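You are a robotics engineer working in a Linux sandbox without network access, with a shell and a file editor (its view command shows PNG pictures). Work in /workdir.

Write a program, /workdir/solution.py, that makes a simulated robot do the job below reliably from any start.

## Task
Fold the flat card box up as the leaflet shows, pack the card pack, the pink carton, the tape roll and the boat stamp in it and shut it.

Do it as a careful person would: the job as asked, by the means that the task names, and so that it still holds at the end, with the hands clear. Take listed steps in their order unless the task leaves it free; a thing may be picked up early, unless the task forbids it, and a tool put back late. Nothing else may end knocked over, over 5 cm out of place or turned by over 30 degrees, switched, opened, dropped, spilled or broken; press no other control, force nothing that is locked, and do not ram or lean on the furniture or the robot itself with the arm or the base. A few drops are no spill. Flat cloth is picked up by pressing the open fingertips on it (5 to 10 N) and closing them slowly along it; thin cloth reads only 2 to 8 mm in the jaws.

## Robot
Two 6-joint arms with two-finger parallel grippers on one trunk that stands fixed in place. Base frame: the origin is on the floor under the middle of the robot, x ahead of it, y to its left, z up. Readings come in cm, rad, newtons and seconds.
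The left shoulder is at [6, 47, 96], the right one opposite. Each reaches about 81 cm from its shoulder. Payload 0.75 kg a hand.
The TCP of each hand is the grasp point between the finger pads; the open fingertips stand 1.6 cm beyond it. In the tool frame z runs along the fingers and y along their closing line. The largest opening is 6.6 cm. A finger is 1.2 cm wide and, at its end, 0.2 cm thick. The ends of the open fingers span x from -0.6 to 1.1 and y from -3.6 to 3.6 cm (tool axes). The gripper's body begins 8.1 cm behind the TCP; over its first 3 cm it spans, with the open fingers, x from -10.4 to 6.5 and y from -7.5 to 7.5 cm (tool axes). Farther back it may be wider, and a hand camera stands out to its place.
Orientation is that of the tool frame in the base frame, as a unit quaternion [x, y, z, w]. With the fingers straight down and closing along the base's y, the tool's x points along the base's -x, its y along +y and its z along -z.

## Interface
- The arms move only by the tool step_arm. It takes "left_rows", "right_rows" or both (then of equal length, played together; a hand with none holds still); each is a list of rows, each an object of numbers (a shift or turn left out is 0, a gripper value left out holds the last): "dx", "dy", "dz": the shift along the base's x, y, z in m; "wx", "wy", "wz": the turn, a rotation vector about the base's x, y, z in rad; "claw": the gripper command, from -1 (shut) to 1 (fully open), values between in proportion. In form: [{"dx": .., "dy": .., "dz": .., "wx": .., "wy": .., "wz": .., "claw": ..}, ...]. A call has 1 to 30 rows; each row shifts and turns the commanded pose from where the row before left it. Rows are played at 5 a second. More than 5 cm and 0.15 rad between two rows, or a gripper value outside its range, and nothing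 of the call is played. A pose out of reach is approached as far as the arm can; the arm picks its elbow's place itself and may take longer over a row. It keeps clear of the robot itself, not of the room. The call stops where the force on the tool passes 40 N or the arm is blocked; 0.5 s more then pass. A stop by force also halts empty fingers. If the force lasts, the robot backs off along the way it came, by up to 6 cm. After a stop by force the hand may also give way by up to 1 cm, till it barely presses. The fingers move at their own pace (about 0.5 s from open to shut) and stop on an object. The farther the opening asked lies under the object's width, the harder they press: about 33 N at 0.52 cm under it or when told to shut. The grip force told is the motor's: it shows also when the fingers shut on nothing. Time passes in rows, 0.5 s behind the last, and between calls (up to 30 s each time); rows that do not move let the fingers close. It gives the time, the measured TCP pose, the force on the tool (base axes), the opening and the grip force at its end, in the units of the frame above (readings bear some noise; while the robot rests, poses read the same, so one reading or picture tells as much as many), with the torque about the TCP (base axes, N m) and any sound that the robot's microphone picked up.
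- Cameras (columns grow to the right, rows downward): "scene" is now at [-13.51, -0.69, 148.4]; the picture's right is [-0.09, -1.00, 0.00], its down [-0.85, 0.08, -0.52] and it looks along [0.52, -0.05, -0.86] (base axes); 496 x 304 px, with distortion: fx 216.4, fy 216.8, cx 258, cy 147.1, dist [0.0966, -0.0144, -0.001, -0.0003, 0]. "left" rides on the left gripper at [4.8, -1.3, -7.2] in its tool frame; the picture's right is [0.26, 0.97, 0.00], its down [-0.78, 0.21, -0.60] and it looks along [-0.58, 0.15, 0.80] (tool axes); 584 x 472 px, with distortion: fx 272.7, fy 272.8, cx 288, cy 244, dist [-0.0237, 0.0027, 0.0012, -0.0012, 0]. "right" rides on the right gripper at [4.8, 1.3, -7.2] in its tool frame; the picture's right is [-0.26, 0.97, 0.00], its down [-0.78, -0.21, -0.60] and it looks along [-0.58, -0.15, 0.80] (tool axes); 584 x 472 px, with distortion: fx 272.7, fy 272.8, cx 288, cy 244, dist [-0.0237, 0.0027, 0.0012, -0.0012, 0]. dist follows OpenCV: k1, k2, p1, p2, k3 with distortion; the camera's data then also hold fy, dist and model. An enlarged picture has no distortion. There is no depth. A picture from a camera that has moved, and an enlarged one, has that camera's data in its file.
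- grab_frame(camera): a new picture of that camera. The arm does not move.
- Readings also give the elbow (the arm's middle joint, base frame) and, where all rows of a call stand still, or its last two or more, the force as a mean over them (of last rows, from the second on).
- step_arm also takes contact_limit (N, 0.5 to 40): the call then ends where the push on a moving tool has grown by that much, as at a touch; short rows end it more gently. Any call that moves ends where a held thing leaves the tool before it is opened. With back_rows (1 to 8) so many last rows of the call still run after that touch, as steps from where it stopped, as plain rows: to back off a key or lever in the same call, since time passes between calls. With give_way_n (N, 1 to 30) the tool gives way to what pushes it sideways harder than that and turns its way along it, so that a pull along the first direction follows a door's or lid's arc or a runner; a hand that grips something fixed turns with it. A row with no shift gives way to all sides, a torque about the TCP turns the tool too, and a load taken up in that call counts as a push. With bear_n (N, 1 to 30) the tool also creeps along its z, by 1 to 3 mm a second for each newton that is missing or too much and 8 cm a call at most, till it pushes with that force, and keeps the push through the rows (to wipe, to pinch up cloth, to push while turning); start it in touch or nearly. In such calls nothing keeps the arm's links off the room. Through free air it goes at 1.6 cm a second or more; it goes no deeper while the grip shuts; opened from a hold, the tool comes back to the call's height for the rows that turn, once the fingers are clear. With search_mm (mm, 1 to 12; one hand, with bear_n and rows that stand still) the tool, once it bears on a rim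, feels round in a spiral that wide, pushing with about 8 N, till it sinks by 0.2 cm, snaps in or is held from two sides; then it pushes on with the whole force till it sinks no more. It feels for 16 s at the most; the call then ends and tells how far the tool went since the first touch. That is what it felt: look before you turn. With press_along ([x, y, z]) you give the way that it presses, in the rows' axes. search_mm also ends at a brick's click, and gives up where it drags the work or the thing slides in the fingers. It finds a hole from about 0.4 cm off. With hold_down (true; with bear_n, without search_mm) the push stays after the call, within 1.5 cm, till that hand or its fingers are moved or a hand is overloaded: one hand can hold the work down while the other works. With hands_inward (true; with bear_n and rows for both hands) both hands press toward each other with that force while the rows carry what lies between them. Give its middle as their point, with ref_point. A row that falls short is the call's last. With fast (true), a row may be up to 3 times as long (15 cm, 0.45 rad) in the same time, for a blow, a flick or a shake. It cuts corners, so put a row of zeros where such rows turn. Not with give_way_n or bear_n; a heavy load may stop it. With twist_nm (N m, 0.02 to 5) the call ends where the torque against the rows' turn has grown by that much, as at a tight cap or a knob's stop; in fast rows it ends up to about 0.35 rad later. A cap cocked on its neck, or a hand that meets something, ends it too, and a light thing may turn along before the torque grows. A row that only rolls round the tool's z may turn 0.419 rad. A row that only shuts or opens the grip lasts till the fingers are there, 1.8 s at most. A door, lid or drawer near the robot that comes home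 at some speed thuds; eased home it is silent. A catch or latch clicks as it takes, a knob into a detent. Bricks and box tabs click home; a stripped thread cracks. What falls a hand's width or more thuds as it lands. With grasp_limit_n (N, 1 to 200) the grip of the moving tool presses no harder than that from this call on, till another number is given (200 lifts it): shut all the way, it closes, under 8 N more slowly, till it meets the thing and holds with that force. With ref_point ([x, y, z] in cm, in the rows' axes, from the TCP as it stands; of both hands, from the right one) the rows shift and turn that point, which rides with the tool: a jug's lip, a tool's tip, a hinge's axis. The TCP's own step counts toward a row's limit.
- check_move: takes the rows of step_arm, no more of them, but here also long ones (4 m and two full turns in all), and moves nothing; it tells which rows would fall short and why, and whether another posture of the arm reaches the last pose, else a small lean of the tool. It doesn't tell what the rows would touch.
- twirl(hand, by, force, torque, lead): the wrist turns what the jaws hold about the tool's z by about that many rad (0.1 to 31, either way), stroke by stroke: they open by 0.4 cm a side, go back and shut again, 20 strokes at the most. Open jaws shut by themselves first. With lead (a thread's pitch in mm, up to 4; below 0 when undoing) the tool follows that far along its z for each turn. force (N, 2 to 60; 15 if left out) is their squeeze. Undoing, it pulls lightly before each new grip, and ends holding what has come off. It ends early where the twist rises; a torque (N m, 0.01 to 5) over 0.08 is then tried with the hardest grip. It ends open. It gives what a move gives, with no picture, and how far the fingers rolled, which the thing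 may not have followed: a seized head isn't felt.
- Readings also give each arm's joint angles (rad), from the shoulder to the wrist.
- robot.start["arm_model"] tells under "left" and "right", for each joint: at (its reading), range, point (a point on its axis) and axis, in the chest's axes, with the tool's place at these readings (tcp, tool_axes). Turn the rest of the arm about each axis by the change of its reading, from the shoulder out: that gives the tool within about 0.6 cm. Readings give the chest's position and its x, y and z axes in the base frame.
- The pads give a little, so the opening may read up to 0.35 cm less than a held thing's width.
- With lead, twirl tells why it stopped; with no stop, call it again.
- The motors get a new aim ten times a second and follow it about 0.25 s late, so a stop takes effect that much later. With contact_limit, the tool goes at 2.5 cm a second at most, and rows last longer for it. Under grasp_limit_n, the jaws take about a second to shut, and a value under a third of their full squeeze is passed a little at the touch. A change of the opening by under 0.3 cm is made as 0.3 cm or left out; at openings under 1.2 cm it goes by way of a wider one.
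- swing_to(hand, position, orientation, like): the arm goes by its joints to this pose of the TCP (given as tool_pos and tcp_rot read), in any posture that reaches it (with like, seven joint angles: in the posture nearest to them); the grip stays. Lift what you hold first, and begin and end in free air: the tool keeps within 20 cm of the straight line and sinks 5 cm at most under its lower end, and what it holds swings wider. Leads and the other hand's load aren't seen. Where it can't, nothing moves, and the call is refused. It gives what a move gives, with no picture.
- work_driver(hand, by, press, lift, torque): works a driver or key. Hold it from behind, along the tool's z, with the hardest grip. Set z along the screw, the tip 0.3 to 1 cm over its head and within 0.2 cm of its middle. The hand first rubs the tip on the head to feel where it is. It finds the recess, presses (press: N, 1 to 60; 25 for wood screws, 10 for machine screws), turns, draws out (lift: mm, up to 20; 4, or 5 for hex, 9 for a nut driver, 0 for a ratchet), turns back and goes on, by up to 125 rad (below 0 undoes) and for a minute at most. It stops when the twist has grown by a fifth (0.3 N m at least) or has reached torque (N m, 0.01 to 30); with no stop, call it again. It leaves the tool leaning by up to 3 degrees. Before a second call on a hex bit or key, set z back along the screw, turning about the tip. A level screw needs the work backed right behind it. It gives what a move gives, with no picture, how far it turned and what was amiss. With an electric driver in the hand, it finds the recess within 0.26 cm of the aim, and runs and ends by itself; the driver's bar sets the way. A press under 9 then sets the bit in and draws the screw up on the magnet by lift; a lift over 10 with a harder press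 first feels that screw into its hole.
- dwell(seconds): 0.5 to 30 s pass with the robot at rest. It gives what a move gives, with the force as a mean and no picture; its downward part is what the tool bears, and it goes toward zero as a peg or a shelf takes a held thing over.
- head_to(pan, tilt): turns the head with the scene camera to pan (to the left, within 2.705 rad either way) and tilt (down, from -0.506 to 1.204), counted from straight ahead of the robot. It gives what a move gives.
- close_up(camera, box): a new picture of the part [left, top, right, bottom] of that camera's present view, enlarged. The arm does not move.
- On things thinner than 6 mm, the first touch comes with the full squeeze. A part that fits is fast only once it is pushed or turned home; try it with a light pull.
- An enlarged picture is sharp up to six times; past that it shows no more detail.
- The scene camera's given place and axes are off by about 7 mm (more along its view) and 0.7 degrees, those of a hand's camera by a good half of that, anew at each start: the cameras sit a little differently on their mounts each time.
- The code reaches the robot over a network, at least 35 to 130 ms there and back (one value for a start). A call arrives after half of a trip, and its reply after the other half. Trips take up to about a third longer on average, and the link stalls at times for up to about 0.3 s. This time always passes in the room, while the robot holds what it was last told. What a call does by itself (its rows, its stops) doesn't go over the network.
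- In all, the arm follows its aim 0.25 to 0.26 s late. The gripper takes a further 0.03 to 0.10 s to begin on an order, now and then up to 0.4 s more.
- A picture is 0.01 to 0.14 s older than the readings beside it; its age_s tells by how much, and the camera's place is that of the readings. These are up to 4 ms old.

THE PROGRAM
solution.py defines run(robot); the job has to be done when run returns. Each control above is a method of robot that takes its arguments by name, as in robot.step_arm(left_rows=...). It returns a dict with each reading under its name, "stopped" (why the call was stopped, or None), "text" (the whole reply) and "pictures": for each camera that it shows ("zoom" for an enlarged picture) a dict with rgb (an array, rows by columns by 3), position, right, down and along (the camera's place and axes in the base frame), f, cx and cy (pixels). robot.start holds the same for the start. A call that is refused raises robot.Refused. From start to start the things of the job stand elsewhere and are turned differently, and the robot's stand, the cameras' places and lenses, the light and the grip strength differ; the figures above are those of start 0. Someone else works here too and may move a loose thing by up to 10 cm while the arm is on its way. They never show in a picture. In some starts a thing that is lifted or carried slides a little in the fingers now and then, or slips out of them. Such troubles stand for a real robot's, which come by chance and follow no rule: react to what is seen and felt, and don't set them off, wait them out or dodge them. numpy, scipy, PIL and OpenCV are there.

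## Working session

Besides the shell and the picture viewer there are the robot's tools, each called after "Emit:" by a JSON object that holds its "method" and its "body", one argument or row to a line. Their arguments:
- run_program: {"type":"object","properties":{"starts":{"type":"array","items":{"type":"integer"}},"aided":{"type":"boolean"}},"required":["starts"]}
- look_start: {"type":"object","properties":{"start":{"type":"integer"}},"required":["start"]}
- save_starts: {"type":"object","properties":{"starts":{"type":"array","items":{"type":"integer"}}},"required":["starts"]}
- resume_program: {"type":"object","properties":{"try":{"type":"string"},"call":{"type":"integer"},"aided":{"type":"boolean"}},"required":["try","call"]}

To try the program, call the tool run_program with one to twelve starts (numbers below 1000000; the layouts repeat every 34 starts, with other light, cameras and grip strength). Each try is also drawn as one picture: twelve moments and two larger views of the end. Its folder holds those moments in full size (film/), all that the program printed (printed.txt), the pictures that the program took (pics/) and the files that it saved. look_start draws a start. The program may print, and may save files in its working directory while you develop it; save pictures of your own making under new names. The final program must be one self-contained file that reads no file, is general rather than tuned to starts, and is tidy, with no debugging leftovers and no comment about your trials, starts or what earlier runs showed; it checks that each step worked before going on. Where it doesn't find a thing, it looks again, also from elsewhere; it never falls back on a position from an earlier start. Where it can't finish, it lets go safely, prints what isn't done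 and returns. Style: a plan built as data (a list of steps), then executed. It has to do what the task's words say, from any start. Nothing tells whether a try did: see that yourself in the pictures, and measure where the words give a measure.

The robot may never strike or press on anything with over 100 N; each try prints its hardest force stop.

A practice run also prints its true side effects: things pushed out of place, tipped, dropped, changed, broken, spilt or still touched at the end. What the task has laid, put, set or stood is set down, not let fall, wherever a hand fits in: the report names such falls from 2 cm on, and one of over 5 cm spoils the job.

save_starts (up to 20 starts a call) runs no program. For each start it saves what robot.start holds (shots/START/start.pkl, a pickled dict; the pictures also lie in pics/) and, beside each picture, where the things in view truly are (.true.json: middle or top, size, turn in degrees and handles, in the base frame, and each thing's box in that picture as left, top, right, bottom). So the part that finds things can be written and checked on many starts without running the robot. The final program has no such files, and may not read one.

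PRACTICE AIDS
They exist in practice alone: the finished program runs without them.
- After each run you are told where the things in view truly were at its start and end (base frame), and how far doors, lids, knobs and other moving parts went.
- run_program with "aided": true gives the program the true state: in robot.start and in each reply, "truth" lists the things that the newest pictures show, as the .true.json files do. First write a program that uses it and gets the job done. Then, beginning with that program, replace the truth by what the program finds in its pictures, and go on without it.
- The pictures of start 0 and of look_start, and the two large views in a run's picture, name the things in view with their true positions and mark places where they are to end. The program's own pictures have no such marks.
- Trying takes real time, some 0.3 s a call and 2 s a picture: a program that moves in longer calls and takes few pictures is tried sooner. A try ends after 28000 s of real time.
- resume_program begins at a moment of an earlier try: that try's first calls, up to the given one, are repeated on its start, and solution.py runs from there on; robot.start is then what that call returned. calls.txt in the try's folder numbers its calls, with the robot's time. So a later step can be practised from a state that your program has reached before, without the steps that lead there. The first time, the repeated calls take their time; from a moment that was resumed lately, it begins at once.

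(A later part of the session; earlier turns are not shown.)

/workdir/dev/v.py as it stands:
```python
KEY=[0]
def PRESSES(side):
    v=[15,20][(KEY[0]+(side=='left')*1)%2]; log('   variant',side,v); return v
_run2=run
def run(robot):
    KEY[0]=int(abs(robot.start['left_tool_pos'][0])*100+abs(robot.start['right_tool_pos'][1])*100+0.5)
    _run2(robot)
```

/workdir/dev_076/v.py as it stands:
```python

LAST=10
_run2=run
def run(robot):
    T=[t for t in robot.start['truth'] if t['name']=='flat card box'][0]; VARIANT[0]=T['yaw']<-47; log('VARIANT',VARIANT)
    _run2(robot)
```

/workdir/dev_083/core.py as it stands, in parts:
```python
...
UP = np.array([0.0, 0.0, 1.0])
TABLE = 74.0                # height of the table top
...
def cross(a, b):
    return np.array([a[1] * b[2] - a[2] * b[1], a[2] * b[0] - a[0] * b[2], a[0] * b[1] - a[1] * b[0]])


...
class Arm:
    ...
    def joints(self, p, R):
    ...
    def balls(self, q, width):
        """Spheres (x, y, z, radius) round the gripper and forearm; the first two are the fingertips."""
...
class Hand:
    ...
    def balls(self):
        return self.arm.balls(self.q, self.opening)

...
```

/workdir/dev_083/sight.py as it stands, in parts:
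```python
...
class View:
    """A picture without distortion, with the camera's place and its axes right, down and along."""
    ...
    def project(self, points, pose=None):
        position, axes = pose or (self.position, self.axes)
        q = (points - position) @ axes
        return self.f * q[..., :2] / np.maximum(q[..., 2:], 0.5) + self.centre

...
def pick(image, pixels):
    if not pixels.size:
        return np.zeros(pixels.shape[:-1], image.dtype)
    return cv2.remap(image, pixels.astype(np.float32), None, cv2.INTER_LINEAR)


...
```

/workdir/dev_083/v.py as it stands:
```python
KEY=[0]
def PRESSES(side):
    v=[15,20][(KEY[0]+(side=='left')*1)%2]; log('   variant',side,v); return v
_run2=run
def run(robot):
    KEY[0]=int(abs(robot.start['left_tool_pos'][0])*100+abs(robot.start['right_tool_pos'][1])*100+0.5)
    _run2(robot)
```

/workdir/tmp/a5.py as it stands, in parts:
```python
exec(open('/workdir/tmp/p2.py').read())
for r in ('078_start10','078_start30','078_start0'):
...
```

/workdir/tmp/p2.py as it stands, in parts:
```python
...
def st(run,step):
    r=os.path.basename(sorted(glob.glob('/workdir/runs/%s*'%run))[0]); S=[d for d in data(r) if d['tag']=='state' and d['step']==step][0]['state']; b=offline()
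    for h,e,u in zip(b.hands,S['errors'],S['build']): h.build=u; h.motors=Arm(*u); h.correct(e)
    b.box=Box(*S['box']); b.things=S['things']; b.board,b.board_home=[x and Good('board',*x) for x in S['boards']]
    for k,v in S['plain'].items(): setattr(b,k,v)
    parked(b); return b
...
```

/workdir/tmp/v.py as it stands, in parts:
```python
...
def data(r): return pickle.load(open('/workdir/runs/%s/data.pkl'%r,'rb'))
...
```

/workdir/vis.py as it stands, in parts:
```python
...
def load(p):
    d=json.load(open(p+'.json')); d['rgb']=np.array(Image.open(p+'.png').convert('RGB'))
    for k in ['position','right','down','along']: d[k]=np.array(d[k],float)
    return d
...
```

```bash
cd /workdir; ls runs/083_start10/pics | tail -5; ls runs/083_start10/film; grep -n "^1127\|^ *1127" runs/083_start10/calls.txt | cut -c1-400; ls runs/083_start23/pics | sed -n '/^08[6-9]\|^090\|^8[6-9]\|^90/p' | head -60 | tr '\n' ' '
```

```text
987_zoom.png
988_left.json
988_left.png
989_right.json
989_right.png
00_0s.png
01_115s.png
02_287s.png
03_552s.png
04_810s.png
05_1347s.png
06_1625s.png
07_2020s.png
08_2025s.png
09_2054s.png
10_2163s.png
11_2181s.png
1127:1127 2131.4 s step_arm
863_zoom.json 863_zoom.png 864_left.json 864_left.png 865_right.json 865_right.png 870_zoom.json 870_zoom.png 871_left.json 871_left.png 872_right.json 872_right.png 899_zoom.json 899_zoom.png 900_left.json 900_left.png 901_right.json 901_right.png 902_scene.json 902_scene.png 903_scene.json 903_scene.png 904_scene.json 904_scene.png 905_zoom.json 905_zoom.png 906_scene.json 906_scene.png 907_zoom.json 907_zoom.png 908_scene.json 908_scene.png 909_zoom.json 909_zoom.png 
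```

View /workdir/runs/083_start10/film.png

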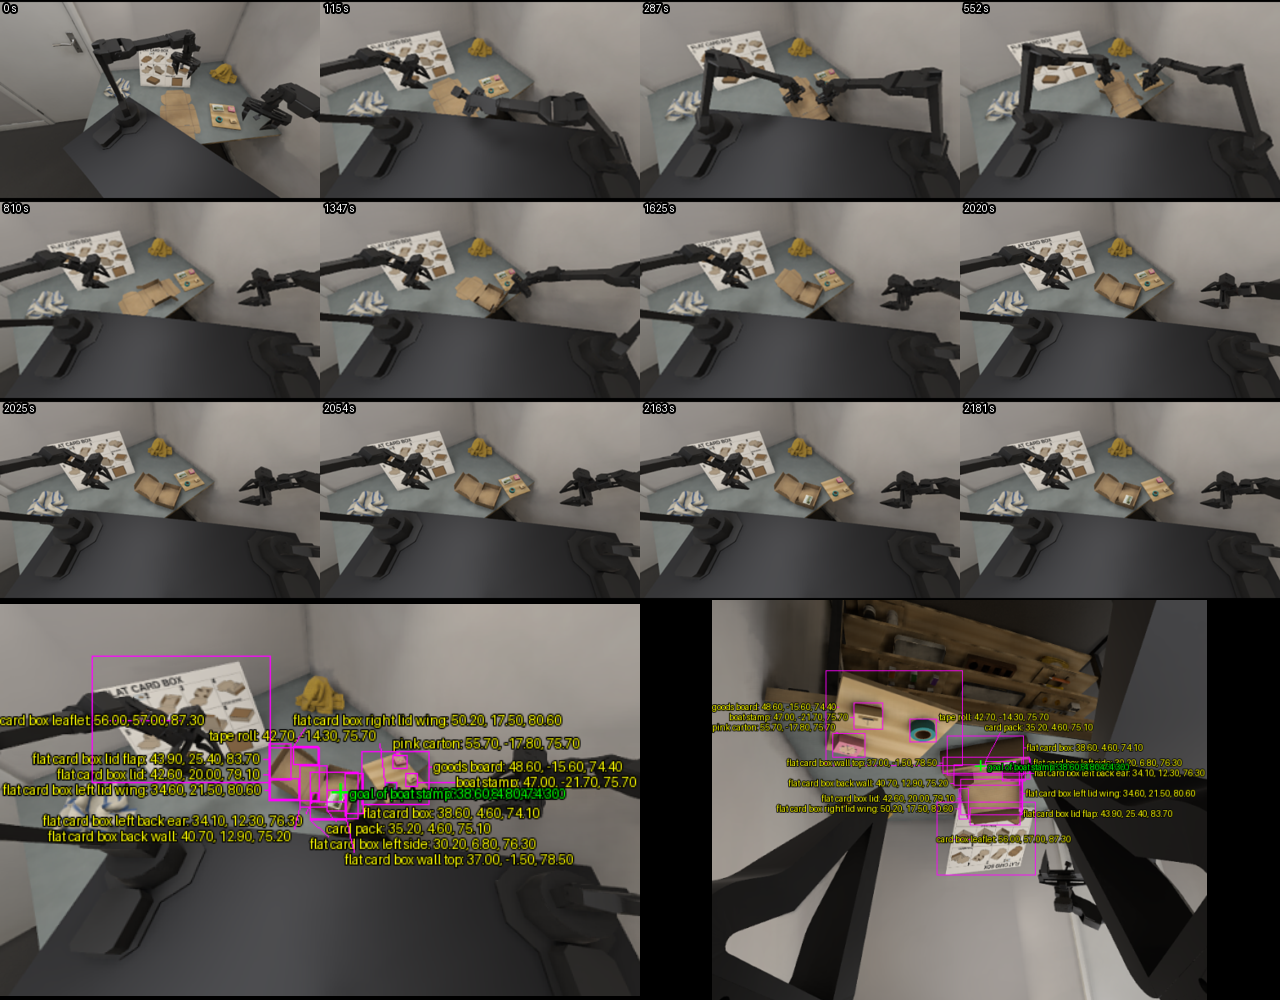

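```bash
cd /workdir; grep -h "leant" runs/083_start10/log.txt | head -3; grep -h "STOP\|KEY" runs/083_start10/log.txt | head -12; grep -h "STOP\|KEY" runs/083_start30/log.txt | cut -c1-170| head -30; ls shots | wc -l; python3 - <<'E'
from PIL import Image
import glob
ims=[]
for s in (0,10,30,19,23,4):
    f=glob.glob(f'/workdir/runs/083_start{s}/pics/*_scene.png') or glob.glob(f'/workdir/runs/08*_start{s}/pics/*_scene.png') or glob.glob(f'/workdir/runs/07*_start{s}/pics/*_scene.png')
    f=sorted(f,key=lambda x:int(x.split('/')[-1].split('_')[0]))
    ims.append(Image.open(f[2]).convert('RGB'))
W,H=ims[0].size
M=Image.new('RGB',(W*3,H*2))
for i,im in enumerate(ims): M.paste(im,(i%3*W,i//3*H))
M.save('/workdir/tmp/m.png')
E
```

```text
   KEY 1127 the right forearm leant on something, up 
   KEY 1134 the right forearm leant on something, up 
   KEY 1141 the right forearm leant on something, up 
   STOP 249 stopped in row 19 (left hand): the force on the tool passed its limit at 40 N (the reading
   STOP 381 stopped in row 3 (right hand): the force on the tool passed its limit at 40 N (the reading
   STOP 557 stopped in row 1 (right hand): the force on the tool passed its limit at 40 N (the reading
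   STOP 741 stopped in row 1 (right hand): the held thing left the tool; the commanded pose is now the
   STOP 814 stopped in row 21 (right hand): the arm was blocked (hand on something outside); the comma
   STOP 854 stopped in row 14 (right hand): the force on the tool passed its limit at 40 N (the readin
   STOP 908 stopped in row 13 (right hand): the force on the tool passed its limit at 40 N (the readin
   STOP 948 stopped in row 3 (left hand): the held thing left the tool; the commanded pose is now the 
   STOP 968 stopped in row 10 (right hand): the force on the tool passed its limit at 40 N (the readin
   STOP 1012 stopped in row 14 (right hand): the force on the tool passed its limit at 40 N (the readin
   STOP 1127 stopped in row 17 (right hand): the arm was blocked; the commanded pose is now the measure
   KEY 1127 the right forearm leant on something, up 
   STOP 85 stopped in row 4 (left hand): the force on the tool passed its limit at 40 N (the readings
   STOP 103 stopped in row 3 (left hand): the force on the tool passed its limit at 40 N (the readings
   STOP 121 stopped in row 4 (left hand): the force on the tool passed its limit at 40 N (the readings
   STOP 310 stopped in row 17 (left hand): the force on the tool passed its limit at 40 N (the reading
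   STOP 352 stopped in row 2 (right hand): the force on the tool passed its limit at 40 N (the reading
   STOP 791 stopped in row 1 (left hand): the force on the tool passed its limit at 40 N (the readings
   STOP 1093 stopped in row 2 (right hand): the held thing left the tool; the commanded pose is now the
   STOP 1194 stopped in row 11 (right hand): the force on the tool passed its limit at 40 N (the readin
   STOP 1275 stopped in row 3 (left hand): the held thing left the tool; the commanded pose is now the 
   STOP 1279 stopped in row 2 (left hand): the held thing left the tool; the commanded pose is now the 
   STOP 1316 stopped in row 2 (left hand): the held thing left the tool; the commanded pose is now the 
   STOP 1318 stopped in row 2 (left hand): the held thing left the tool; the commanded pose is now the 
   STOP 1443 stopped in row 24 (right hand): the force on the tool passed its limit at 40 N (the readin
   STOP 1455 stopped in row 21 (right hand): the force on the tool passed its limit at 40 N (the readin
   STOP 1467 stopped in row 20 (right hand): the force on the tool passed its limit at 40 N (the readin
   STOP 1479 stopped in row 21 (right hand): the force on the tool passed its limit at 40 N (the readin
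   STOP 1491 stopped in row 21 (right hand): the force on the tool passed its limit at 40 N (the readin
   STOP 1503 stopped in row 19 (right hand): the force on the tool passed its limit at 40 N (the readin
34
```

View /workdir/tmp/m.png

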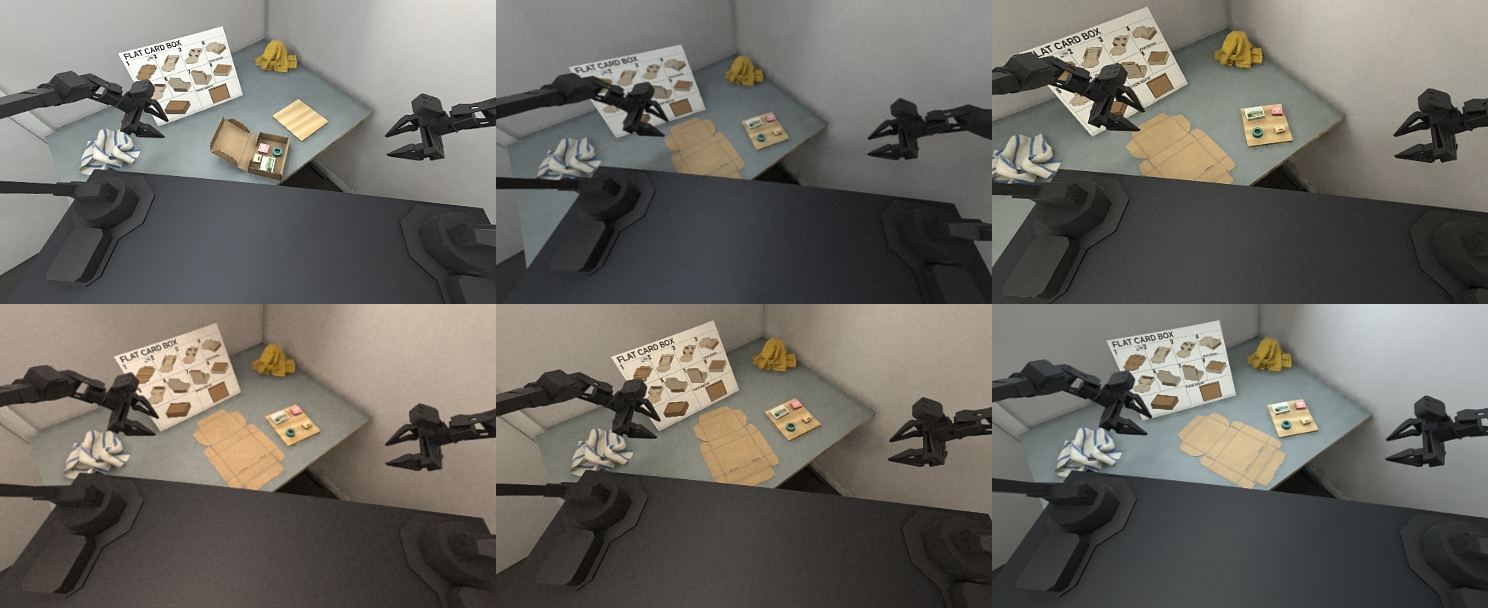

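```bash
cd /workdir; sed -n 1,110p dev/sight.py; cat tmp/p2.py | head -50
```

```text
# ---------------------------------------------------------------- pictures, and fitting the box to them

class View:
    """A picture without distortion, with the camera's place and its axes right, down and along."""

    def __init__(self, picture):
        self.f, self.centre = picture["f"], np.array([picture["cx"], picture["cy"]])
        self.position = np.array(picture["position"], float)
        self.axes = Rotation.from_matrix(np.stack([picture[key] for key in ("right", "down", "along")], 1)).as_matrix()
        rgb = np.asarray(picture["rgb"], np.float32)
        if "dist" in picture:
            K = np.array([[self.f, 0, self.centre[0]], [0, picture["fy"], self.centre[1]], [0, 0, 1]])
            plain = np.array([[self.f, 0, self.centre[0]], [0, self.f, self.centre[1]], [0, 0, 1]])
            rgb = cv2.undistort(rgb, K, np.array(picture["dist"], float), None, plain)
        self.rgb = cv2.GaussianBlur(rgb, (0, 0), 0.7)
        self.clear = np.zeros(rgb.shape[:2], np.uint8)
        self.clear[3:-3, 3:-3] = 1
        red, blue, bright = self.rgb[..., 0], self.rgb[..., 2], self.rgb.sum(2)
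        light = np.percentile(bright, 90)
        warm = (red - blue) / (bright + 0.3 * light) / 0.14
        grey = (bright > 0.45 * light) & (warm < 0.5)
        self.table = np.median(self.rgb[grey], 0) if grey.any() else np.full(3, light / 4)
        self.warm = np.float32((red / self.table[0] - blue / self.table[2]) / ((bright + 0.3 * light) / self.table.sum()) / 0.34)
        self.shade = np.log(red + 0.03 * light)

    def project(self, points, pose=None):
        position, axes = pose or (self.position, self.axes)
        q = (points - position) @ axes
        return self.f * q[..., :2] / np.maximum(q[..., 2:], 0.5) + self.centre

    def hide(self, points, margin):
        """Leave out the part of the picture that a convex body covers."""
        hull = cv2.convexHull(np.clip(self.project(points), -3000, 3000).astype(np.int32))
        cv2.fillConvexPoly(self.clear, hull, 0)
        cv2.polylines(self.clear, [hull], True, 0, 2 * margin)

    def hide_spheres(self, spheres):
        depths = (spheres[:, :3] - self.position) @ self.axes[:, 2]
        for pixel, radius, depth in zip(self.project(spheres[:, :3]), spheres[:, 3], depths):
            if depth > 2 * radius:
                cv2.circle(self.clear, tuple(map(int, pixel)), int((1.1 * radius + 0.4) * self.f / depth), 0, -1)


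def pick(image, pixels):
    if not pixels.size:
        return np.zeros(pixels.shape[:-1], image.dtype)
    return cv2.remap(image, pixels.astype(np.float32), None, cv2.INTER_LINEAR)


def open_to(view, points):
    """Which of these points the view shows, past the deck and what has been left out."""
    rays = points - view.position
    slope = rays[..., 0] / np.minimum(rays[..., 2], -1e-6)
    past = np.minimum(*(points[..., 0] + slope * np.maximum(0, z - points[..., 2]) for z in (DECK_Z, TABLE + 2.5)))
    return (pick(view.clear, view.project(points)) > 0) & (past > DECK_X + 1.3) & (rays @ view.axes[:, 2] > 2)


def rims():
    """Points along the edges of each panel: place, outward direction, edge number, and the crease it lies on."""
    found, number = {}, 0
    for name, (_, _, _, outline) in PANELS.items():
        loops = [outline]
        if name == "floor":
            loops += [np.c_[oblong(u, u + 3.75, -6.25, -5.75), np.zeros(4)][::-1] for u in (-6.55, 2.8)]
        sense = np.sign(cv2.contourArea(outline[:, :2].astype(np.float32), True))
        rows = []
        for a, b in (pair for loop in loops for pair in zip(loop, np.roll(loop, -1, 0))):
            length, number = np.linalg.norm(b - a), number + 1
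            out = sense * cross(b - a, UP) / length
            for t in np.arange(0.35, length - 0.3, 0.45):
                point = a + (b - a) * t / length
                beyond = tuple(map(float, (point + 0.02 * out)[:2]))
                joined = [other for other, panel in PANELS.items() if (panel[0] == name or other == PANELS[name][0])
                          and cv2.pointPolygonTest(panel[3][:, :2].astype(np.float32), beyond, False) > 0]
                crease = -1 if not joined else CREASES.index(name if joined[0] == PANELS[name][0] else joined[0])
                rows.append(np.r_[point, out, number, crease])
        found[name] = np.array(rows)
    return found


RIMS = rims()
FACES = {}
for _name, _panel in PANELS.items():
    FACES[_name] = cv2.fillPoly(np.zeros((900, 600), np.uint8), [np.int32(np.round(_panel[3][:, :2] * 20 + (300, 340)))], 1)


def crossings(places, origin, points):
    """For each panel, how far along the ray from the origin to each point it is met (1 is at the point)."""
    met = []
    for name, (R, t) in places.items():
        o, d = (origin - t) @ R, (points - origin) @ R
        s = -o[2] / np.where(np.abs(d[:, 2]) < 1e-9, 1e-9, d[:, 2])
        cell = np.clip((o[:2] + s[:, None] * d[:, :2]) * 20 + (300.5, 340.5), 0, (599, 899)).astype(int)
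        met.append(np.where((FACES[name][cell[:, 1], cell[:, 0]] > 0) & (s > 0), s, np.inf))
    return np.array(met)


class Edges:
    """The edges of the box that a view shows, and where the picture has them."""

    def __init__(self, view, box):
        self.view, self.local = view, {}
        places = {name: box.place(name) for name in PANELS}
        bent = np.r_[[abs(box.angles[name]) > 50 for name in CREASES], True]
        rows, owners = [], []
        for k, (name, (R, t)) in enumerate(places.items()):
            rim = RIMS[name][bent[RIMS[name][:, 7].astype(int)]].copy()
            rim[:, 2] = np.sign((view.position - t) @ R[:, 2]) * CARD / 2
# offline bot from a saved state: st(run,step)
import os; os.environ['MODS']='core box sight calib room pack spot plan fold moves looks steps main'
exec(open('/workdir/tmp/l1.py').read())
def log(*a): print(*a)
def PRESSES(s): return 15
class Rb: pass
def offline(i=1):
    s,T=start(i); rb=Rb(); rb.start=dict(s); b=Bot(rb,s['arm_model']); return b
def put(h,pose):
    p,R=h.motors.pose(h.arm.joints(*pose[:2])); L=h.bot.last; L[h.side+'_tool_pos']=p; L[h.side+'_tcp_rot']=Rotation.from_matrix(R).as_quat(); h.restart()
def parked(b):
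    for h in b.hands:
        away=unit((PARK[h.side]-WORK)*(1,1,0)); put(h,(PARK[h.side],leaning(cross(away,UP),away*36)))
def st(run,step):
    r=os.path.basename(sorted(glob.glob('/workdir/runs/%s*'%run))[0]); S=[d for d in data(r) if d['tag']=='state' and d['step']==step][0]['state']; b=offline()
    for h,e,u in zip(b.hands,S['errors'],S['build']): h.build=u; h.motors=Arm(*u); h.correct(e)
    b.box=Box(*S['box']); b.things=S['things']; b.board,b.board_home=[x and Good('board',*x) for x in S['boards']]
    for k,v in S['plain'].items(): setattr(b,k,v)
    parked(b); return b
def station(b,s):
    along=cross(b.inward,UP); m=b.inward*(b.edge+s.inset)+along*s.along+UP*(TABLE+CARD/2)
    return fitted_in(b,b.box.moved(m,np.degrees(np.arctan2(along[1],along[0]))+s.yaw))
```

```bash
cd /workdir; cat tmp/l1.py; cat > tmp/w1.py <<'E'
exec(open('/workdir/tmp/p2.py').read())
import json,re
from PIL import Image
def scene_pic(run,k):
    f=sorted(glob.glob('/workdir/runs/%s/pics/*_scene.png'%run),key=lambda x:int(x.split('/')[-1].split('_')[0]))
    f=f[k]; j=json.load(open(f[:-4]+'.json')); j['rgb']=np.array(Image.open(f).convert('RGB')); return j,f
rows=[]
for s in (10,30,19,20,21,22,23,24,25,26,27,28):
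    run='083_start%d'%s
    b=st(run,0); j,f=scene_pic(run,2)
    if s==10: print(j.keys())
    v=View(j); v.position,v.axes=v.position+b.scene_shift,b.scene_turn@v.axes
    e=cross(b.inward,UP)
    P=(b.edge+np.arange(-10,50,0.25))[::-1,None,None]*b.inward+np.arange(30,100,0.25)[:,None]*e+UP*TABLE
    im=pick(v.rgb,v.project(P)); im=np.uint8(np.clip(im/v.table*120,0,255))
    for a in range(30,100,10): im[:8,(a-30)*4]=(255,0,0)
    cv2.putText(im,str(s),(5,30),0,0.7,(255,255,0),2)
    rows.append(im)
Image.fromarray(np.vstack([np.hstack(rows[i:i+4]) for i in (0,4,8)])).save('/workdir/tmp/m.png')
E
python3 tmp/w1.py
```

```text
exec(open('/workdir/tmp/v.py').read())
import glob
def unpack(d):
    v=View.__new__(View); pic=dict(rgb=d['rgb'],f=d['f'],cx=d['centre'][0],cy=d['centre'][1],position=d['position'],right=d['axes'][:,0],down=d['axes'][:,1],along=d['axes'][:,2])
    g=cv2.GaussianBlur; cv2.GaussianBlur=lambda a,*k:a
    try: v.__init__(pic)
    finally: cv2.GaussianBlur=g
    v.clear=d['clear']; return v
SHORT={k:''.join(w[0] for w in k.split()) for k in CREASES}; SHORT['lid']='lid'; SHORT['lid flap']='flap'
def looks(r): return [d for d in data(os.path.basename(glob.glob('/workdir/runs/%s*'%r)[0])) if d['tag']=='look']
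def report(d,X,views):
    TR=d['truth']; T=TR.get('flat card box'); e=''
    if T: e='err %s %.1f'%(np.round((X.middle-T['centre'])[:2],2),wrapped(X.yaw-T['yaw']))
    print(d['n'],'%.2f'%agreement(views,X),['%.2f'%agreement([v],X) for v in views],e,' '.join('%s:%d'%(SHORT[k],round(X.angles[k]))+('(%d)'%round(TR[k]['now']) if k in TR and abs(TR[k]['now']-X.angles[k])>2 else '') for k in CREASES if k in d['loose'] or (k in TR and abs(TR[k]['now']-X.angles[k])>8)))
if __name__=='__main__' and sys.argv[0].endswith('l1.py'):
  for r in sys.argv[1:]:
    for d in looks(r):
        views=[unpack(v) for v in d['views']]; t=time.time()
        X=fit_box(views,[Box(*g) for g in d['guesses']],d['loose']); print('%.1fs'%(time.time()-t),end=' '); report(d,X,views)
    mont([draw(v,X,1) for v in views],2,1.2)
dict_keys(['position', 'right', 'down', 'along', 'f', 'cx', 'cy', 'fy', 'dist', 'model', 'age_s', 'rgb'])
```

View /workdir/tmp/m.png

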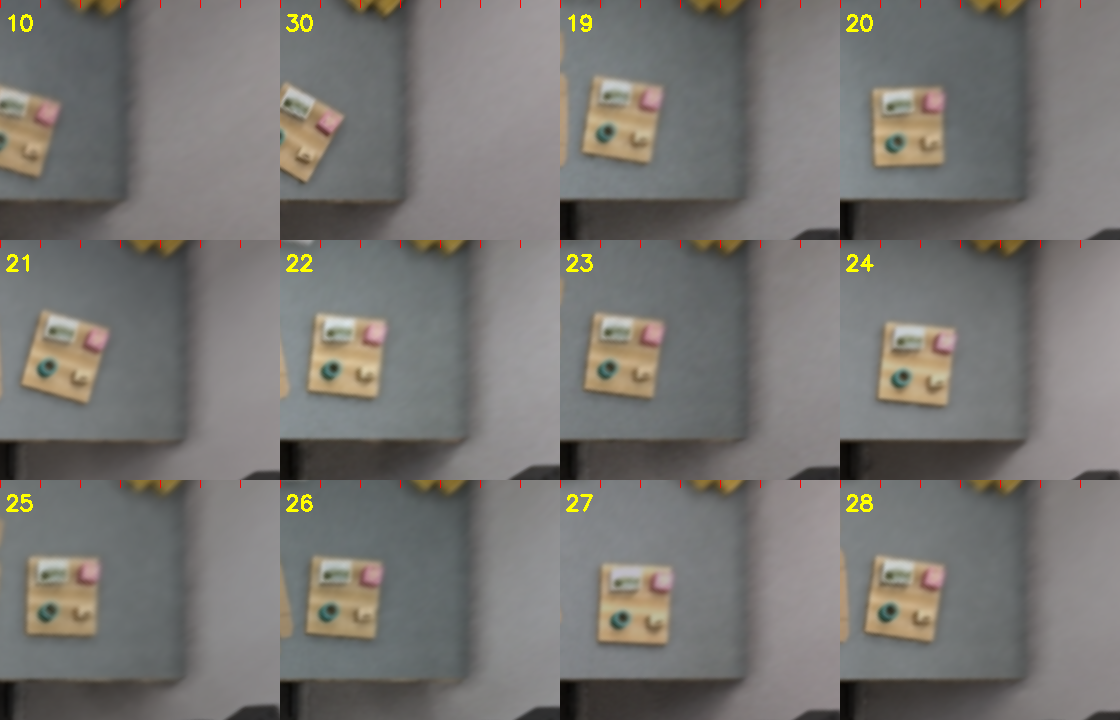

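```bash
cd /workdir; cat > tmp/w2.py <<'E'
exec(open('/workdir/tmp/p2.py').read())
for run in ('083_start10','083_start30'):
    b=st(run,1); e=cross(b.inward,UP); h=b.right; print(run,b.edge,b.inward)
    D=data(run); step=None; mx={}
    for d in D:
        if d['tag']=='state': step=d['step']
        if d['tag']=='move' and 'right' in d['hands']:
            H=d['hands']['right']; B=h.arm.balls(h.arm.joints(*H['pose']),H['w']); a=B[:,:3]@e+B[:,3]
            mx[step]=max(mx.get(step,0),a.max())
            if d['stop']: print(d['n'],step,d['stop'][:70],'| max along %.1f ball %d'%(a.max(),a.argmax()),np.round(H['pose'][0],1),np.round(H['force']))
    print({k:round(v,1) for k,v in mx.items()})
E
python3 tmp/w2.py
```

```text
083_start10 19.200000000000003 [0.7  0.71 0.  ]
381 7 stopped in row 3 (right hand): the force on the tool passed its limit  | max along 33.2 ball 14 [36.3  0.6 79.2] [ 1.  1. -0.]
557 9 stopped in row 1 (right hand): the force on the tool passed its limit  | max along 46.9 ball 14 [39.5 -8.1 79. ] [-3. -4.  0.]
741 12 stopped in row 1 (right hand): the held thing left the tool; the comma | max along 43.5 ball 14 [38.6 -3.  76.2] [2. 0. 1.]
814 14 stopped in row 21 (right hand): the arm was blocked (hand on something | max along 61.0 ball 14 [ 30.5 -42.9  97.1] [2. 0. 2.]
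854 14 stopped in row 14 (right hand): the force on the tool passed its limit | max along 61.2 ball 14 [ 31.9 -43.   95.7] [-1. -0. -1.]
908 15 stopped in row 13 (right hand): the force on the tool passed its limit | max along 61.2 ball 14 [ 32.1 -42.9  95.4] [-2. -0. -0.]
968 16 stopped in row 10 (right hand): the force on the tool passed its limit | max along 61.3 ball 14 [ 32.1 -42.9  95.3] [-1.  1.  2.]
1012 17 stopped in row 14 (right hand): the force on the tool passed its limit | max along 61.2 ball 14 [ 32.1 -42.7  95.3] [-4. -1. -0.]
1127 21 stopped in row 17 (right hand): the arm was blocked; the commanded pos | max along 62.4 ball 19 [ 41.9 -26.4  97.2] [7. 2. 1.]
1134 21 stopped in row 17 (right hand): the arm was blocked; the commanded pos | max along 62.5 ball 19 [ 41.1 -28.4  97.4] [ 8.  1. -0.]
1141 21 stopped in row 17 (right hand): the arm was blocked; the commanded pos | max along 62.5 ball 19 [ 41.4 -28.   97.4] [7. 2. 1.]
1148 21 stopped in row 18 (right hand): the arm was blocked; the commanded pos | max along 62.5 ball 19 [ 41.9 -26.8  97.4] [7. 2. 2.]
1155 21 stopped in row 17 (right hand): the arm was blocked; the commanded pos | max along 62.5 ball 19 [ 41.3 -28.1  97.5] [7. 1. 1.]
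1162 21 stopped in row 18 (right hand): the arm was blocked; the commanded pos | max along 62.5 ball 19 [ 41.9 -27.1  97.4] [6. 2. 0.]
{None: np.float64(54.7), 0: np.float64(55.8), 1: np.float64(52.8), 2: np.float64(52.8), 3: np.float64(52.6), 4: np.float64(53.1), 5: np.float64(53.6), 6: np.float64(53.0), 7: np.float64(54.1), 8: np.float64(55.0), 9: np.float64(55.4), 10: np.float64(56.2), 11: np.float64(53.4), 12: np.float64(55.1), 13: np.float64(62.1), 14: np.float64(61.2), 15: np.float64(61.2), 16: np.float64(61.3), 17: np.float64(61.2), 18: np.float64(56.0), 19: np.float64(58.1), 20: np.float64(58.2), 21: np.float64(62.5)}
083_start30 19.3 [0.7  0.71 0.  ]
352 5 stopped in row 2 (right hand): the force on the tool passed its limit  | max along 35.3 ball 24 [39.8  1.5 76.9] [ 5.  6. -0.]
1093 12 stopped in row 2 (right hand): the held thing left the tool; the comma | max along 43.7 ball 14 [39.  -3.1 76.2] [2. 3. 0.]
1194 14 stopped in row 11 (right hand): the force on the tool passed its limit | max along 61.5 ball 14 [ 30.2 -44.5  96.8] [-2.  0. -0.]
1443 21 stopped in row 24 (right hand): the force on the tool passed its limit | max along 61.2 ball 14 [ 45.6 -20.8  92.7] [ 7.  4. -1.]
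1455 21 stopped in row 21 (right hand): the force on the tool passed its limit | max along 61.1 ball 14 [ 45.1 -22.4  93. ] [7. 4. 0.]
1467 21 stopped in row 20 (right hand): the force on the tool passed its limit | max along 61.1 ball 14 [ 44.5 -23.5  93.4] [ 7.  2. -0.]
1479 21 stopped in row 21 (right hand): the force on the tool passed its limit | max along 61.1 ball 14 [ 44.8 -22.8  93. ] [ 7.  3. -1.]
1491 21 stopped in row 21 (right hand): the force on the tool passed its limit | max along 61.1 ball 14 [ 44.9 -22.5  92.5] [10.  3. -1.]
1503 21 stopped in row 19 (right hand): the force on the tool passed its limit | max along 61.1 ball 14 [ 44.2 -24.   93.9] [ 6.  2. -1.]
{None: np.float64(53.7), 0: np.float64(59.2), 1: np.float64(57.0), 2: np.float64(53.6), 3: np.float64(53.3), 4: np.float64(54.6), 5: np.float64(54.6), 6: np.float64(53.3), 7: np.float64(53.0), 8: np.float64(57.6), 9: np.float64(53.0), 10: np.float64(53.7), 11: np.float64(53.0), 12: np.float64(53.8), 13: np.float64(59.0), 14: np.float64(61.5), 15: np.float64(52.0), 16: np.float64(52.7), 17: np.float64(53.2), 18: np.float64(57.0), 19: np.float64(59.8), 20: np.float64(58.8), 21: np.float64(61.2)}
```

```bash
cd /workdir; ls runs/083_start23/pics | grep png | sed 's/.png//' | sort -n | tail -130 | head -50 | tr '\n' ' '; cat tmp/g9.py; python3 - <<'E'
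import pickle,numpy as np
np.set_printoptions(precision=1,suppress=True,linewidth=200)
D=pickle.load(open('/workdir/runs/083_start23/data.pkl','rb'))
for d in D:
    if d['tag']=='move' and 856<d['n']<925:
        H=d['hands'].get('right'); T=d['truth']
        if H: print(d['n'],H['pose'][0],H['pose'][0]+1.6*H['pose'][1][:,2],H['w'],H['force'],'|',*[ (np.array(T[k]['centre']),T[k].get('yaw'),T[k].get('tilt')) for k in ('card pack','boat stamp','goods board')])
E
```

```text
585_left 586_right 606_zoom 607_left 608_right 612_zoom 613_left 614_right 657_zoom 658_left 659_right 663_zoom 664_left 665_right 692_zoom 693_left 694_right 698_zoom 699_left 700_right 727_zoom 728_left 729_right 732_zoom 733_left 734_right 743_zoom 744_left 745_right 746_scene 750_zoom 751_left 752_right 776_zoom 777_left 778_right 784_zoom 785_left 786_right 823_zoom 824_left 825_right 829_zoom 830_left 831_right 863_zoom 864_left 865_right 870_zoom 871_left exec(open('/workdir/tmp/v.py').read())
r=sys.argv[1]; a,b=int(sys.argv[2]),int(sys.argv[3]); last=None; prev=''
for d in data(r):
    if d['tag'] in('move',) and a<=d['n']<=b:
        T=d['truth']; B=T['flat card box']; R=about(UP,B['yaw']); G=lambda p:np.round((np.array(p)-B['centre'])@R,1)
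        s=' '.join('%s %s'%(n[:4],G(T[n]['centre'])) for n in GOODS if n in T and np.linalg.norm(np.array(T[n]['centre'])-B['centre'])<11)
        h=list(d['hands'].values())[0]; p,A=h['pose']
        line='%d %s tips %s %s z%s'%(d['n'],list(d['hands'])[0][0],*[G(p+A@(0,k*h['w']/2,TIP)) for k in (-1,1)],np.round(A[:,2]@R,2))
        if (p+A[:,2]*TIP)[2]<77.5 and np.abs(G(p)[:2]).max()<9: print(line,s)
857 [ 57.1 -12.1  80.7] [ 57.7 -11.6  79.3] 6.0 [-7.2 -5.6  1.8] | (array([58.3, -1.5, 75.7]), -48.0, 0) (array([ 56. , -13. ,  75.8]), -41.0, 1) (array([56.6, -7.3, 74.4]), -52.0, 0)
858 [57.7 -8.9 77.7] [58.3 -8.4 76.4] 6.0 [-9.4 -5.7  3.5] | (array([58.3, -1.5, 75.7]), -48.0, 0) (array([58. , -8.2, 75.7]), -67.0, 0) (array([56.6, -7.3, 74.4]), -52.0, 0)
859 [59.8 -9.5 79.3] [60.5 -9.  77.9] 6.0 [-10.6  -6.7   3. ] | (array([58.3, -1.5, 75.7]), -48.0, 0) (array([58. , -8.2, 75.7]), -67.0, 0) (array([56.6, -7.3, 74.4]), -52.0, 0)
860 [60.1 -9.3 78.3] [60.8 -8.8 77. ] 6.0 [-9.3 -7.4 10.7] | (array([58.3, -1.4, 75.7]), -48.0, 0) (array([58. , -8.2, 75.7]), -67.0, 1) (array([56.6, -7.3, 74.4]), -52.0, 0)
861 [60.2 -9.2 78.3] [60.9 -8.7 76.9] 6.0 [-0.6 -1.4 16.5] | (array([58.4, -1.4, 75.7]), -48.0, 0) (array([58. , -8.1, 75.7]), -67.0, 1) (array([56.6, -7.3, 74.4]), -52.0, 0)
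862 [60.2 -9.3 78.3] [60.9 -8.7 76.9] 6.0 [ 0.3 -0.3 16.4] | (array([58.4, -1.4, 75.7]), -48.0, 0) (array([58. , -8.1, 75.7]), -67.0, 0) (array([56.6, -7.3, 74.4]), -52.0, 0)
863 [60.1 -9.3 78.3] [60.8 -8.8 76.9] 6.0 [ 0.  -0.3 19.8] | (array([58.3, -1.4, 75.7]), -48.0, 0) (array([58. , -8.1, 75.7]), -67.0, 0) (array([56.6, -7.3, 74.4]), -52.0, 0)
864 [59.3 -9.8 78.3] [60.  -9.3 77. ] 6.0 [10.2  6.9  8.6] | (array([58.2, -1.5, 75.7]), -48.0, 0) (array([57.8, -8.3, 75.7]), -66.0, 0) (array([56.5, -7.4, 74.4]), -52.0, 0)
865 [ 50.2 -18.3  76.5] [ 50.2 -18.3  74.9] 6.0 [6.1 4.7 4.5] | (array([52.6, -7.3, 75.7]), -47.0, 0) (array([ 50.3, -15. ,  76.3]), -65.0, 90) (array([ 50.9, -13.2,  74.4]), -51.0, 0)
866 [ 50.7 -18.8  77.2] [ 50.7 -18.8  75.6] 6.0 [ 1.1  1.  -4.7] | (array([52.6, -7.3, 75.7]), -47.0, 0) (array([ 50.3, -15. ,  76.3]), -65.0, 90) (array([ 50.9, -13.2,  74.4]), -51.0, 0)
867 [ 51.7 -18.1  85.1] [ 51.7 -18.1  83.5] 6.0 [ 2.1  1.1 -4. ] | (array([52.6, -7.3, 75.7]), -47.0, 0) (array([ 50.3, -15. ,  76.3]), -65.0, 90) (array([ 50.9, -13.2,  74.4]), -51.0, 0)
868 [ 30.5 -32.9  99.6] [ 30.5 -31.9  98.4] 6.6 [ 6.5 -0.3  1.2] | (array([52.6, -7.3, 75.7]), -47.0, 0) (array([ 50.3, -15. ,  76.3]), -65.0, 90) (array([ 50.9, -13.2,  74.4]), -51.0, 0)
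869 [ 29.6 -33.2  99.6] [ 29.7 -32.1  98.4] 6.6 [ 5.6  1.3 -0.9] | (array([52.6, -7.3, 75.7]), -47.0, 0) (array([ 50.3, -15. ,  76.3]), -65.0, 90) (array([ 50.9, -13.2,  74.4]), -51.0, 0)
872 [ 27.7 -33.1  96.1] [ 27.9 -32.2  94.8] 6.6 [ 4.5 -1.2  0.4] | (array([52.6, -7.3, 75.7]), -47.0, 0) (array([ 50.3, -15. ,  76.3]), -65.0, 90) (array([ 50.9, -13.2,  74.4]), -51.0, 0)
887 [ 44.  -17.2  90.7] [ 44.  -17.4  89.1] 6.6 [-7.7 -6.1 -0.7] | (array([52.6, -7.3, 75.7]), -47.0, 0) (array([ 50.3, -15. ,  76.3]), -65.0, 90) (array([ 50.9, -13.2,  74.4]), -51.0, 0)
889 [ 51.  -13.9  80.3] [ 51.2 -13.8  78.7] 6.0 [-8.1 -5.2  2.1] | (array([52.6, -7.3, 75.7]), -47.0, 0) (array([ 50.3, -15. ,  76.3]), -65.0, 90) (array([ 50.9, -13.2,  74.4]), -51.0, 0)
890 [ 51.4 -13.4  79.1] [ 51.5 -13.2  77.5] 6.0 [-9.2 -4.7  2. ] | (array([52.6, -7.3, 75.7]), -47.0, 0) (array([ 50.3, -15. ,  76.3]), -65.0, 90) (array([ 50.9, -13.2,  74.4]), -51.0, 0)
891 [ 51.4 -13.3  77.3] [ 51.6 -13.2  75.7] 6.0 [0.6 0.8 2.7] | (array([52.6, -7.3, 75.7]), -47.0, 0) (array([ 50.3, -15. ,  76.3]), -65.0, 90) (array([ 50.9, -13.2,  74.4]), -51.0, 0)
892 [ 51.5 -13.3  76.6] [ 51.7 -13.1  75. ] 6.0 [-0.2 -0.3  7.4] | (array([52.6, -7.3, 75.7]), -47.0, 0) (array([ 50.3, -15. ,  76.3]), -65.0, 90) (array([ 50.9, -13.2,  74.4]), -51.0, 0)
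893 [ 48.1 -15.6  76.5] [ 48.2 -15.6  74.9] 6.0 [9.6 7.8 5.7] | (array([49.7, -9.5, 75.7]), -48.0, 0) (array([ 47.2, -17.2,  76.3]), -66.0, 90) (array([ 47.9, -15.4,  74.4]), -52.0, 0)
894 [ 47.5 -16.2  76.5] [ 47.5 -16.2  74.9] 6.0 [10.4  7.2  2.2] | (array([ 49.2, -10. ,  75.7]), -49.0, 0) (array([ 46.6, -17.7,  76.3]), -67.0, 90) (array([ 47.3, -15.9,  74.4]), -53.0, 0)
895 [ 47.  -16.4  82.9] [ 47.  -16.4  81.3] 6.0 [ 1.   1.3 -4.1] | (array([ 49.1, -10.1,  75.7]), -49.0, 0) (array([ 46.5, -17.7,  76.3]), -67.0, 90) (array([ 47.2, -15.9,  74.4]), -53.0, 0)
896 [ 29.8 -33.2  99.5] [ 30.1 -32.2  98.3] 6.6 [5.5 0.4 0.9] | (array([ 49.1, -10.1,  75.7]), -49.0, 0) (array([ 46.5, -17.7,  76.3]), -67.0, 90) (array([ 47.2, -15.9,  74.4]), -53.0, 0)
899 [ 27.7 -33.   95.7] [ 27.9 -32.1  94.4] 6.6 [ 1.1 -0.1  3. ] | (array([ 49.1, -10.1,  75.7]), -49.0, 0) (array([ 46.5, -17.7,  76.3]), -67.0, 90) (array([ 47.2, -15.9,  74.4]), -53.0, 0)
905 [ 45.4 -17.7  87. ] [ 45.2 -17.6  85.4] 6.6 [-7.7 -5.8  0.9] | (array([ 49.1, -10.1,  75.7]), -49.0, 0) (array([ 46.5, -17.7,  76.3]), -67.0, 90) (array([ 47.2, -15.9,  74.4]), -53.0, 0)
906 [47.2 -9.8 78.5] [ 47. -10.  77.] 6.51 [-12.3 -11.4  10.4] | (array([49.4, -9.7, 75.7]), -52.0, 0) (array([ 46.6, -17.6,  76.3]), -67.0, 90) (array([ 47.3, -15.9,  74.4]), -53.0, 0)
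909 [47.2 -9.7 78.5] [47.1 -9.9 77. ] 6.54 [-10.3  -8.9   9.4] | (array([49.4, -9.7, 75.7]), -52.0, 0) (array([ 46.6, -17.6,  76.3]), -67.0, 90) (array([ 47.3, -15.9,  74.4]), -53.0, 0)
910 [47.2 -9.7 78.5] [47.1 -9.9 77. ] 6.56 [-8.4 -8.4  9.8] | (array([49.4, -9.6, 75.7]), -52.0, 0) (array([ 46.6, -17.6,  76.3]), -67.0, 90) (array([ 47.3, -15.9,  74.4]), -53.0, 0)
911 [47.4 -9.3 79.6] [47.2 -9.5 78. ] 6.6 [-8.3 -7.4 -0.9] | (array([49.4, -9.6, 75.7]), -52.0, 0) (array([ 46.6, -17.6,  76.3]), -67.0, 90) (array([ 47.3, -15.8,  74.4]), -53.0, 0)
912 [47.7 -9.  82.6] [47.6 -9.2 81. ] 6.6 [-7.7 -6.8 -0.4] | (array([49.4, -9.6, 75.7]), -52.0, 0) (array([ 46.6, -17.6,  76.3]), -67.0, 90) (array([ 47.3, -15.8,  74.4]), -53.0, 0)
913 [47.5 -9.  85.3] [47.3 -9.2 83.8] 6.6 [ 7.1  5.9 -3.6] | (array([49.4, -9.6, 75.7]), -52.0, 0) (array([ 46.6, -17.6,  76.3]), -67.0, 90) (array([ 47.3, -15.8,  74.4]), -53.0, 0)
914 [ 41.4 -25.1  99.2] [ 41.  -24.5  97.8] 6.6 [9.1 2.3 0.6] | (array([49.4, -9.6, 75.7]), -52.0, 0) (array([ 46.6, -17.6,  76.3]), -67.0, 90) (array([ 47.3, -15.8,  74.4]), -53.0, 0)
915 [ 30.8 -32.6  99.2] [ 30.7 -31.7  97.9] 6.6 [ 5.3  1.2 -0.3] | (array([49.4, -9.6, 75.7]), -52.0, 0) (array([ 46.6, -17.6,  76.3]), -67.0, 90) (array([ 47.3, -15.8,  74.4]), -53.0, 0)
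919 [ 27.8 -33.2  96.4] [ 28.  -32.3  95.1] 6.6 [5.9 0.7 0.8] | (array([49.4, -9.6, 75.7]), -52.0, 0) (array([ 46.6, -17.6,  76.3]), -67.0, 90) (array([ 47.3, -15.8,  74.4]), -53.0, 0)
922 [ 45.2 -17.2  86.9] [ 45.  -17.1  85.3] 6.6 [-8.2 -5.4 -0.4] | (array([49.4, -9.6, 75.7]), -52.0, 0) (array([ 46.6, -17.6,  76.3]), -67.0, 90) (array([ 47.3, -15.8,  74.4]), -53.0, 0)
923 [46.8 -8.9 78.5] [46.7 -9.1 76.9] 6.47 [-8.9 -9.6 18. ] | (array([49.9, -8.9, 75.7]), -58.0, 0) (array([ 46.6, -17.5,  76.3]), -68.0, 90) (array([ 47.3, -15.8,  74.4]), -53.0, 0)
```

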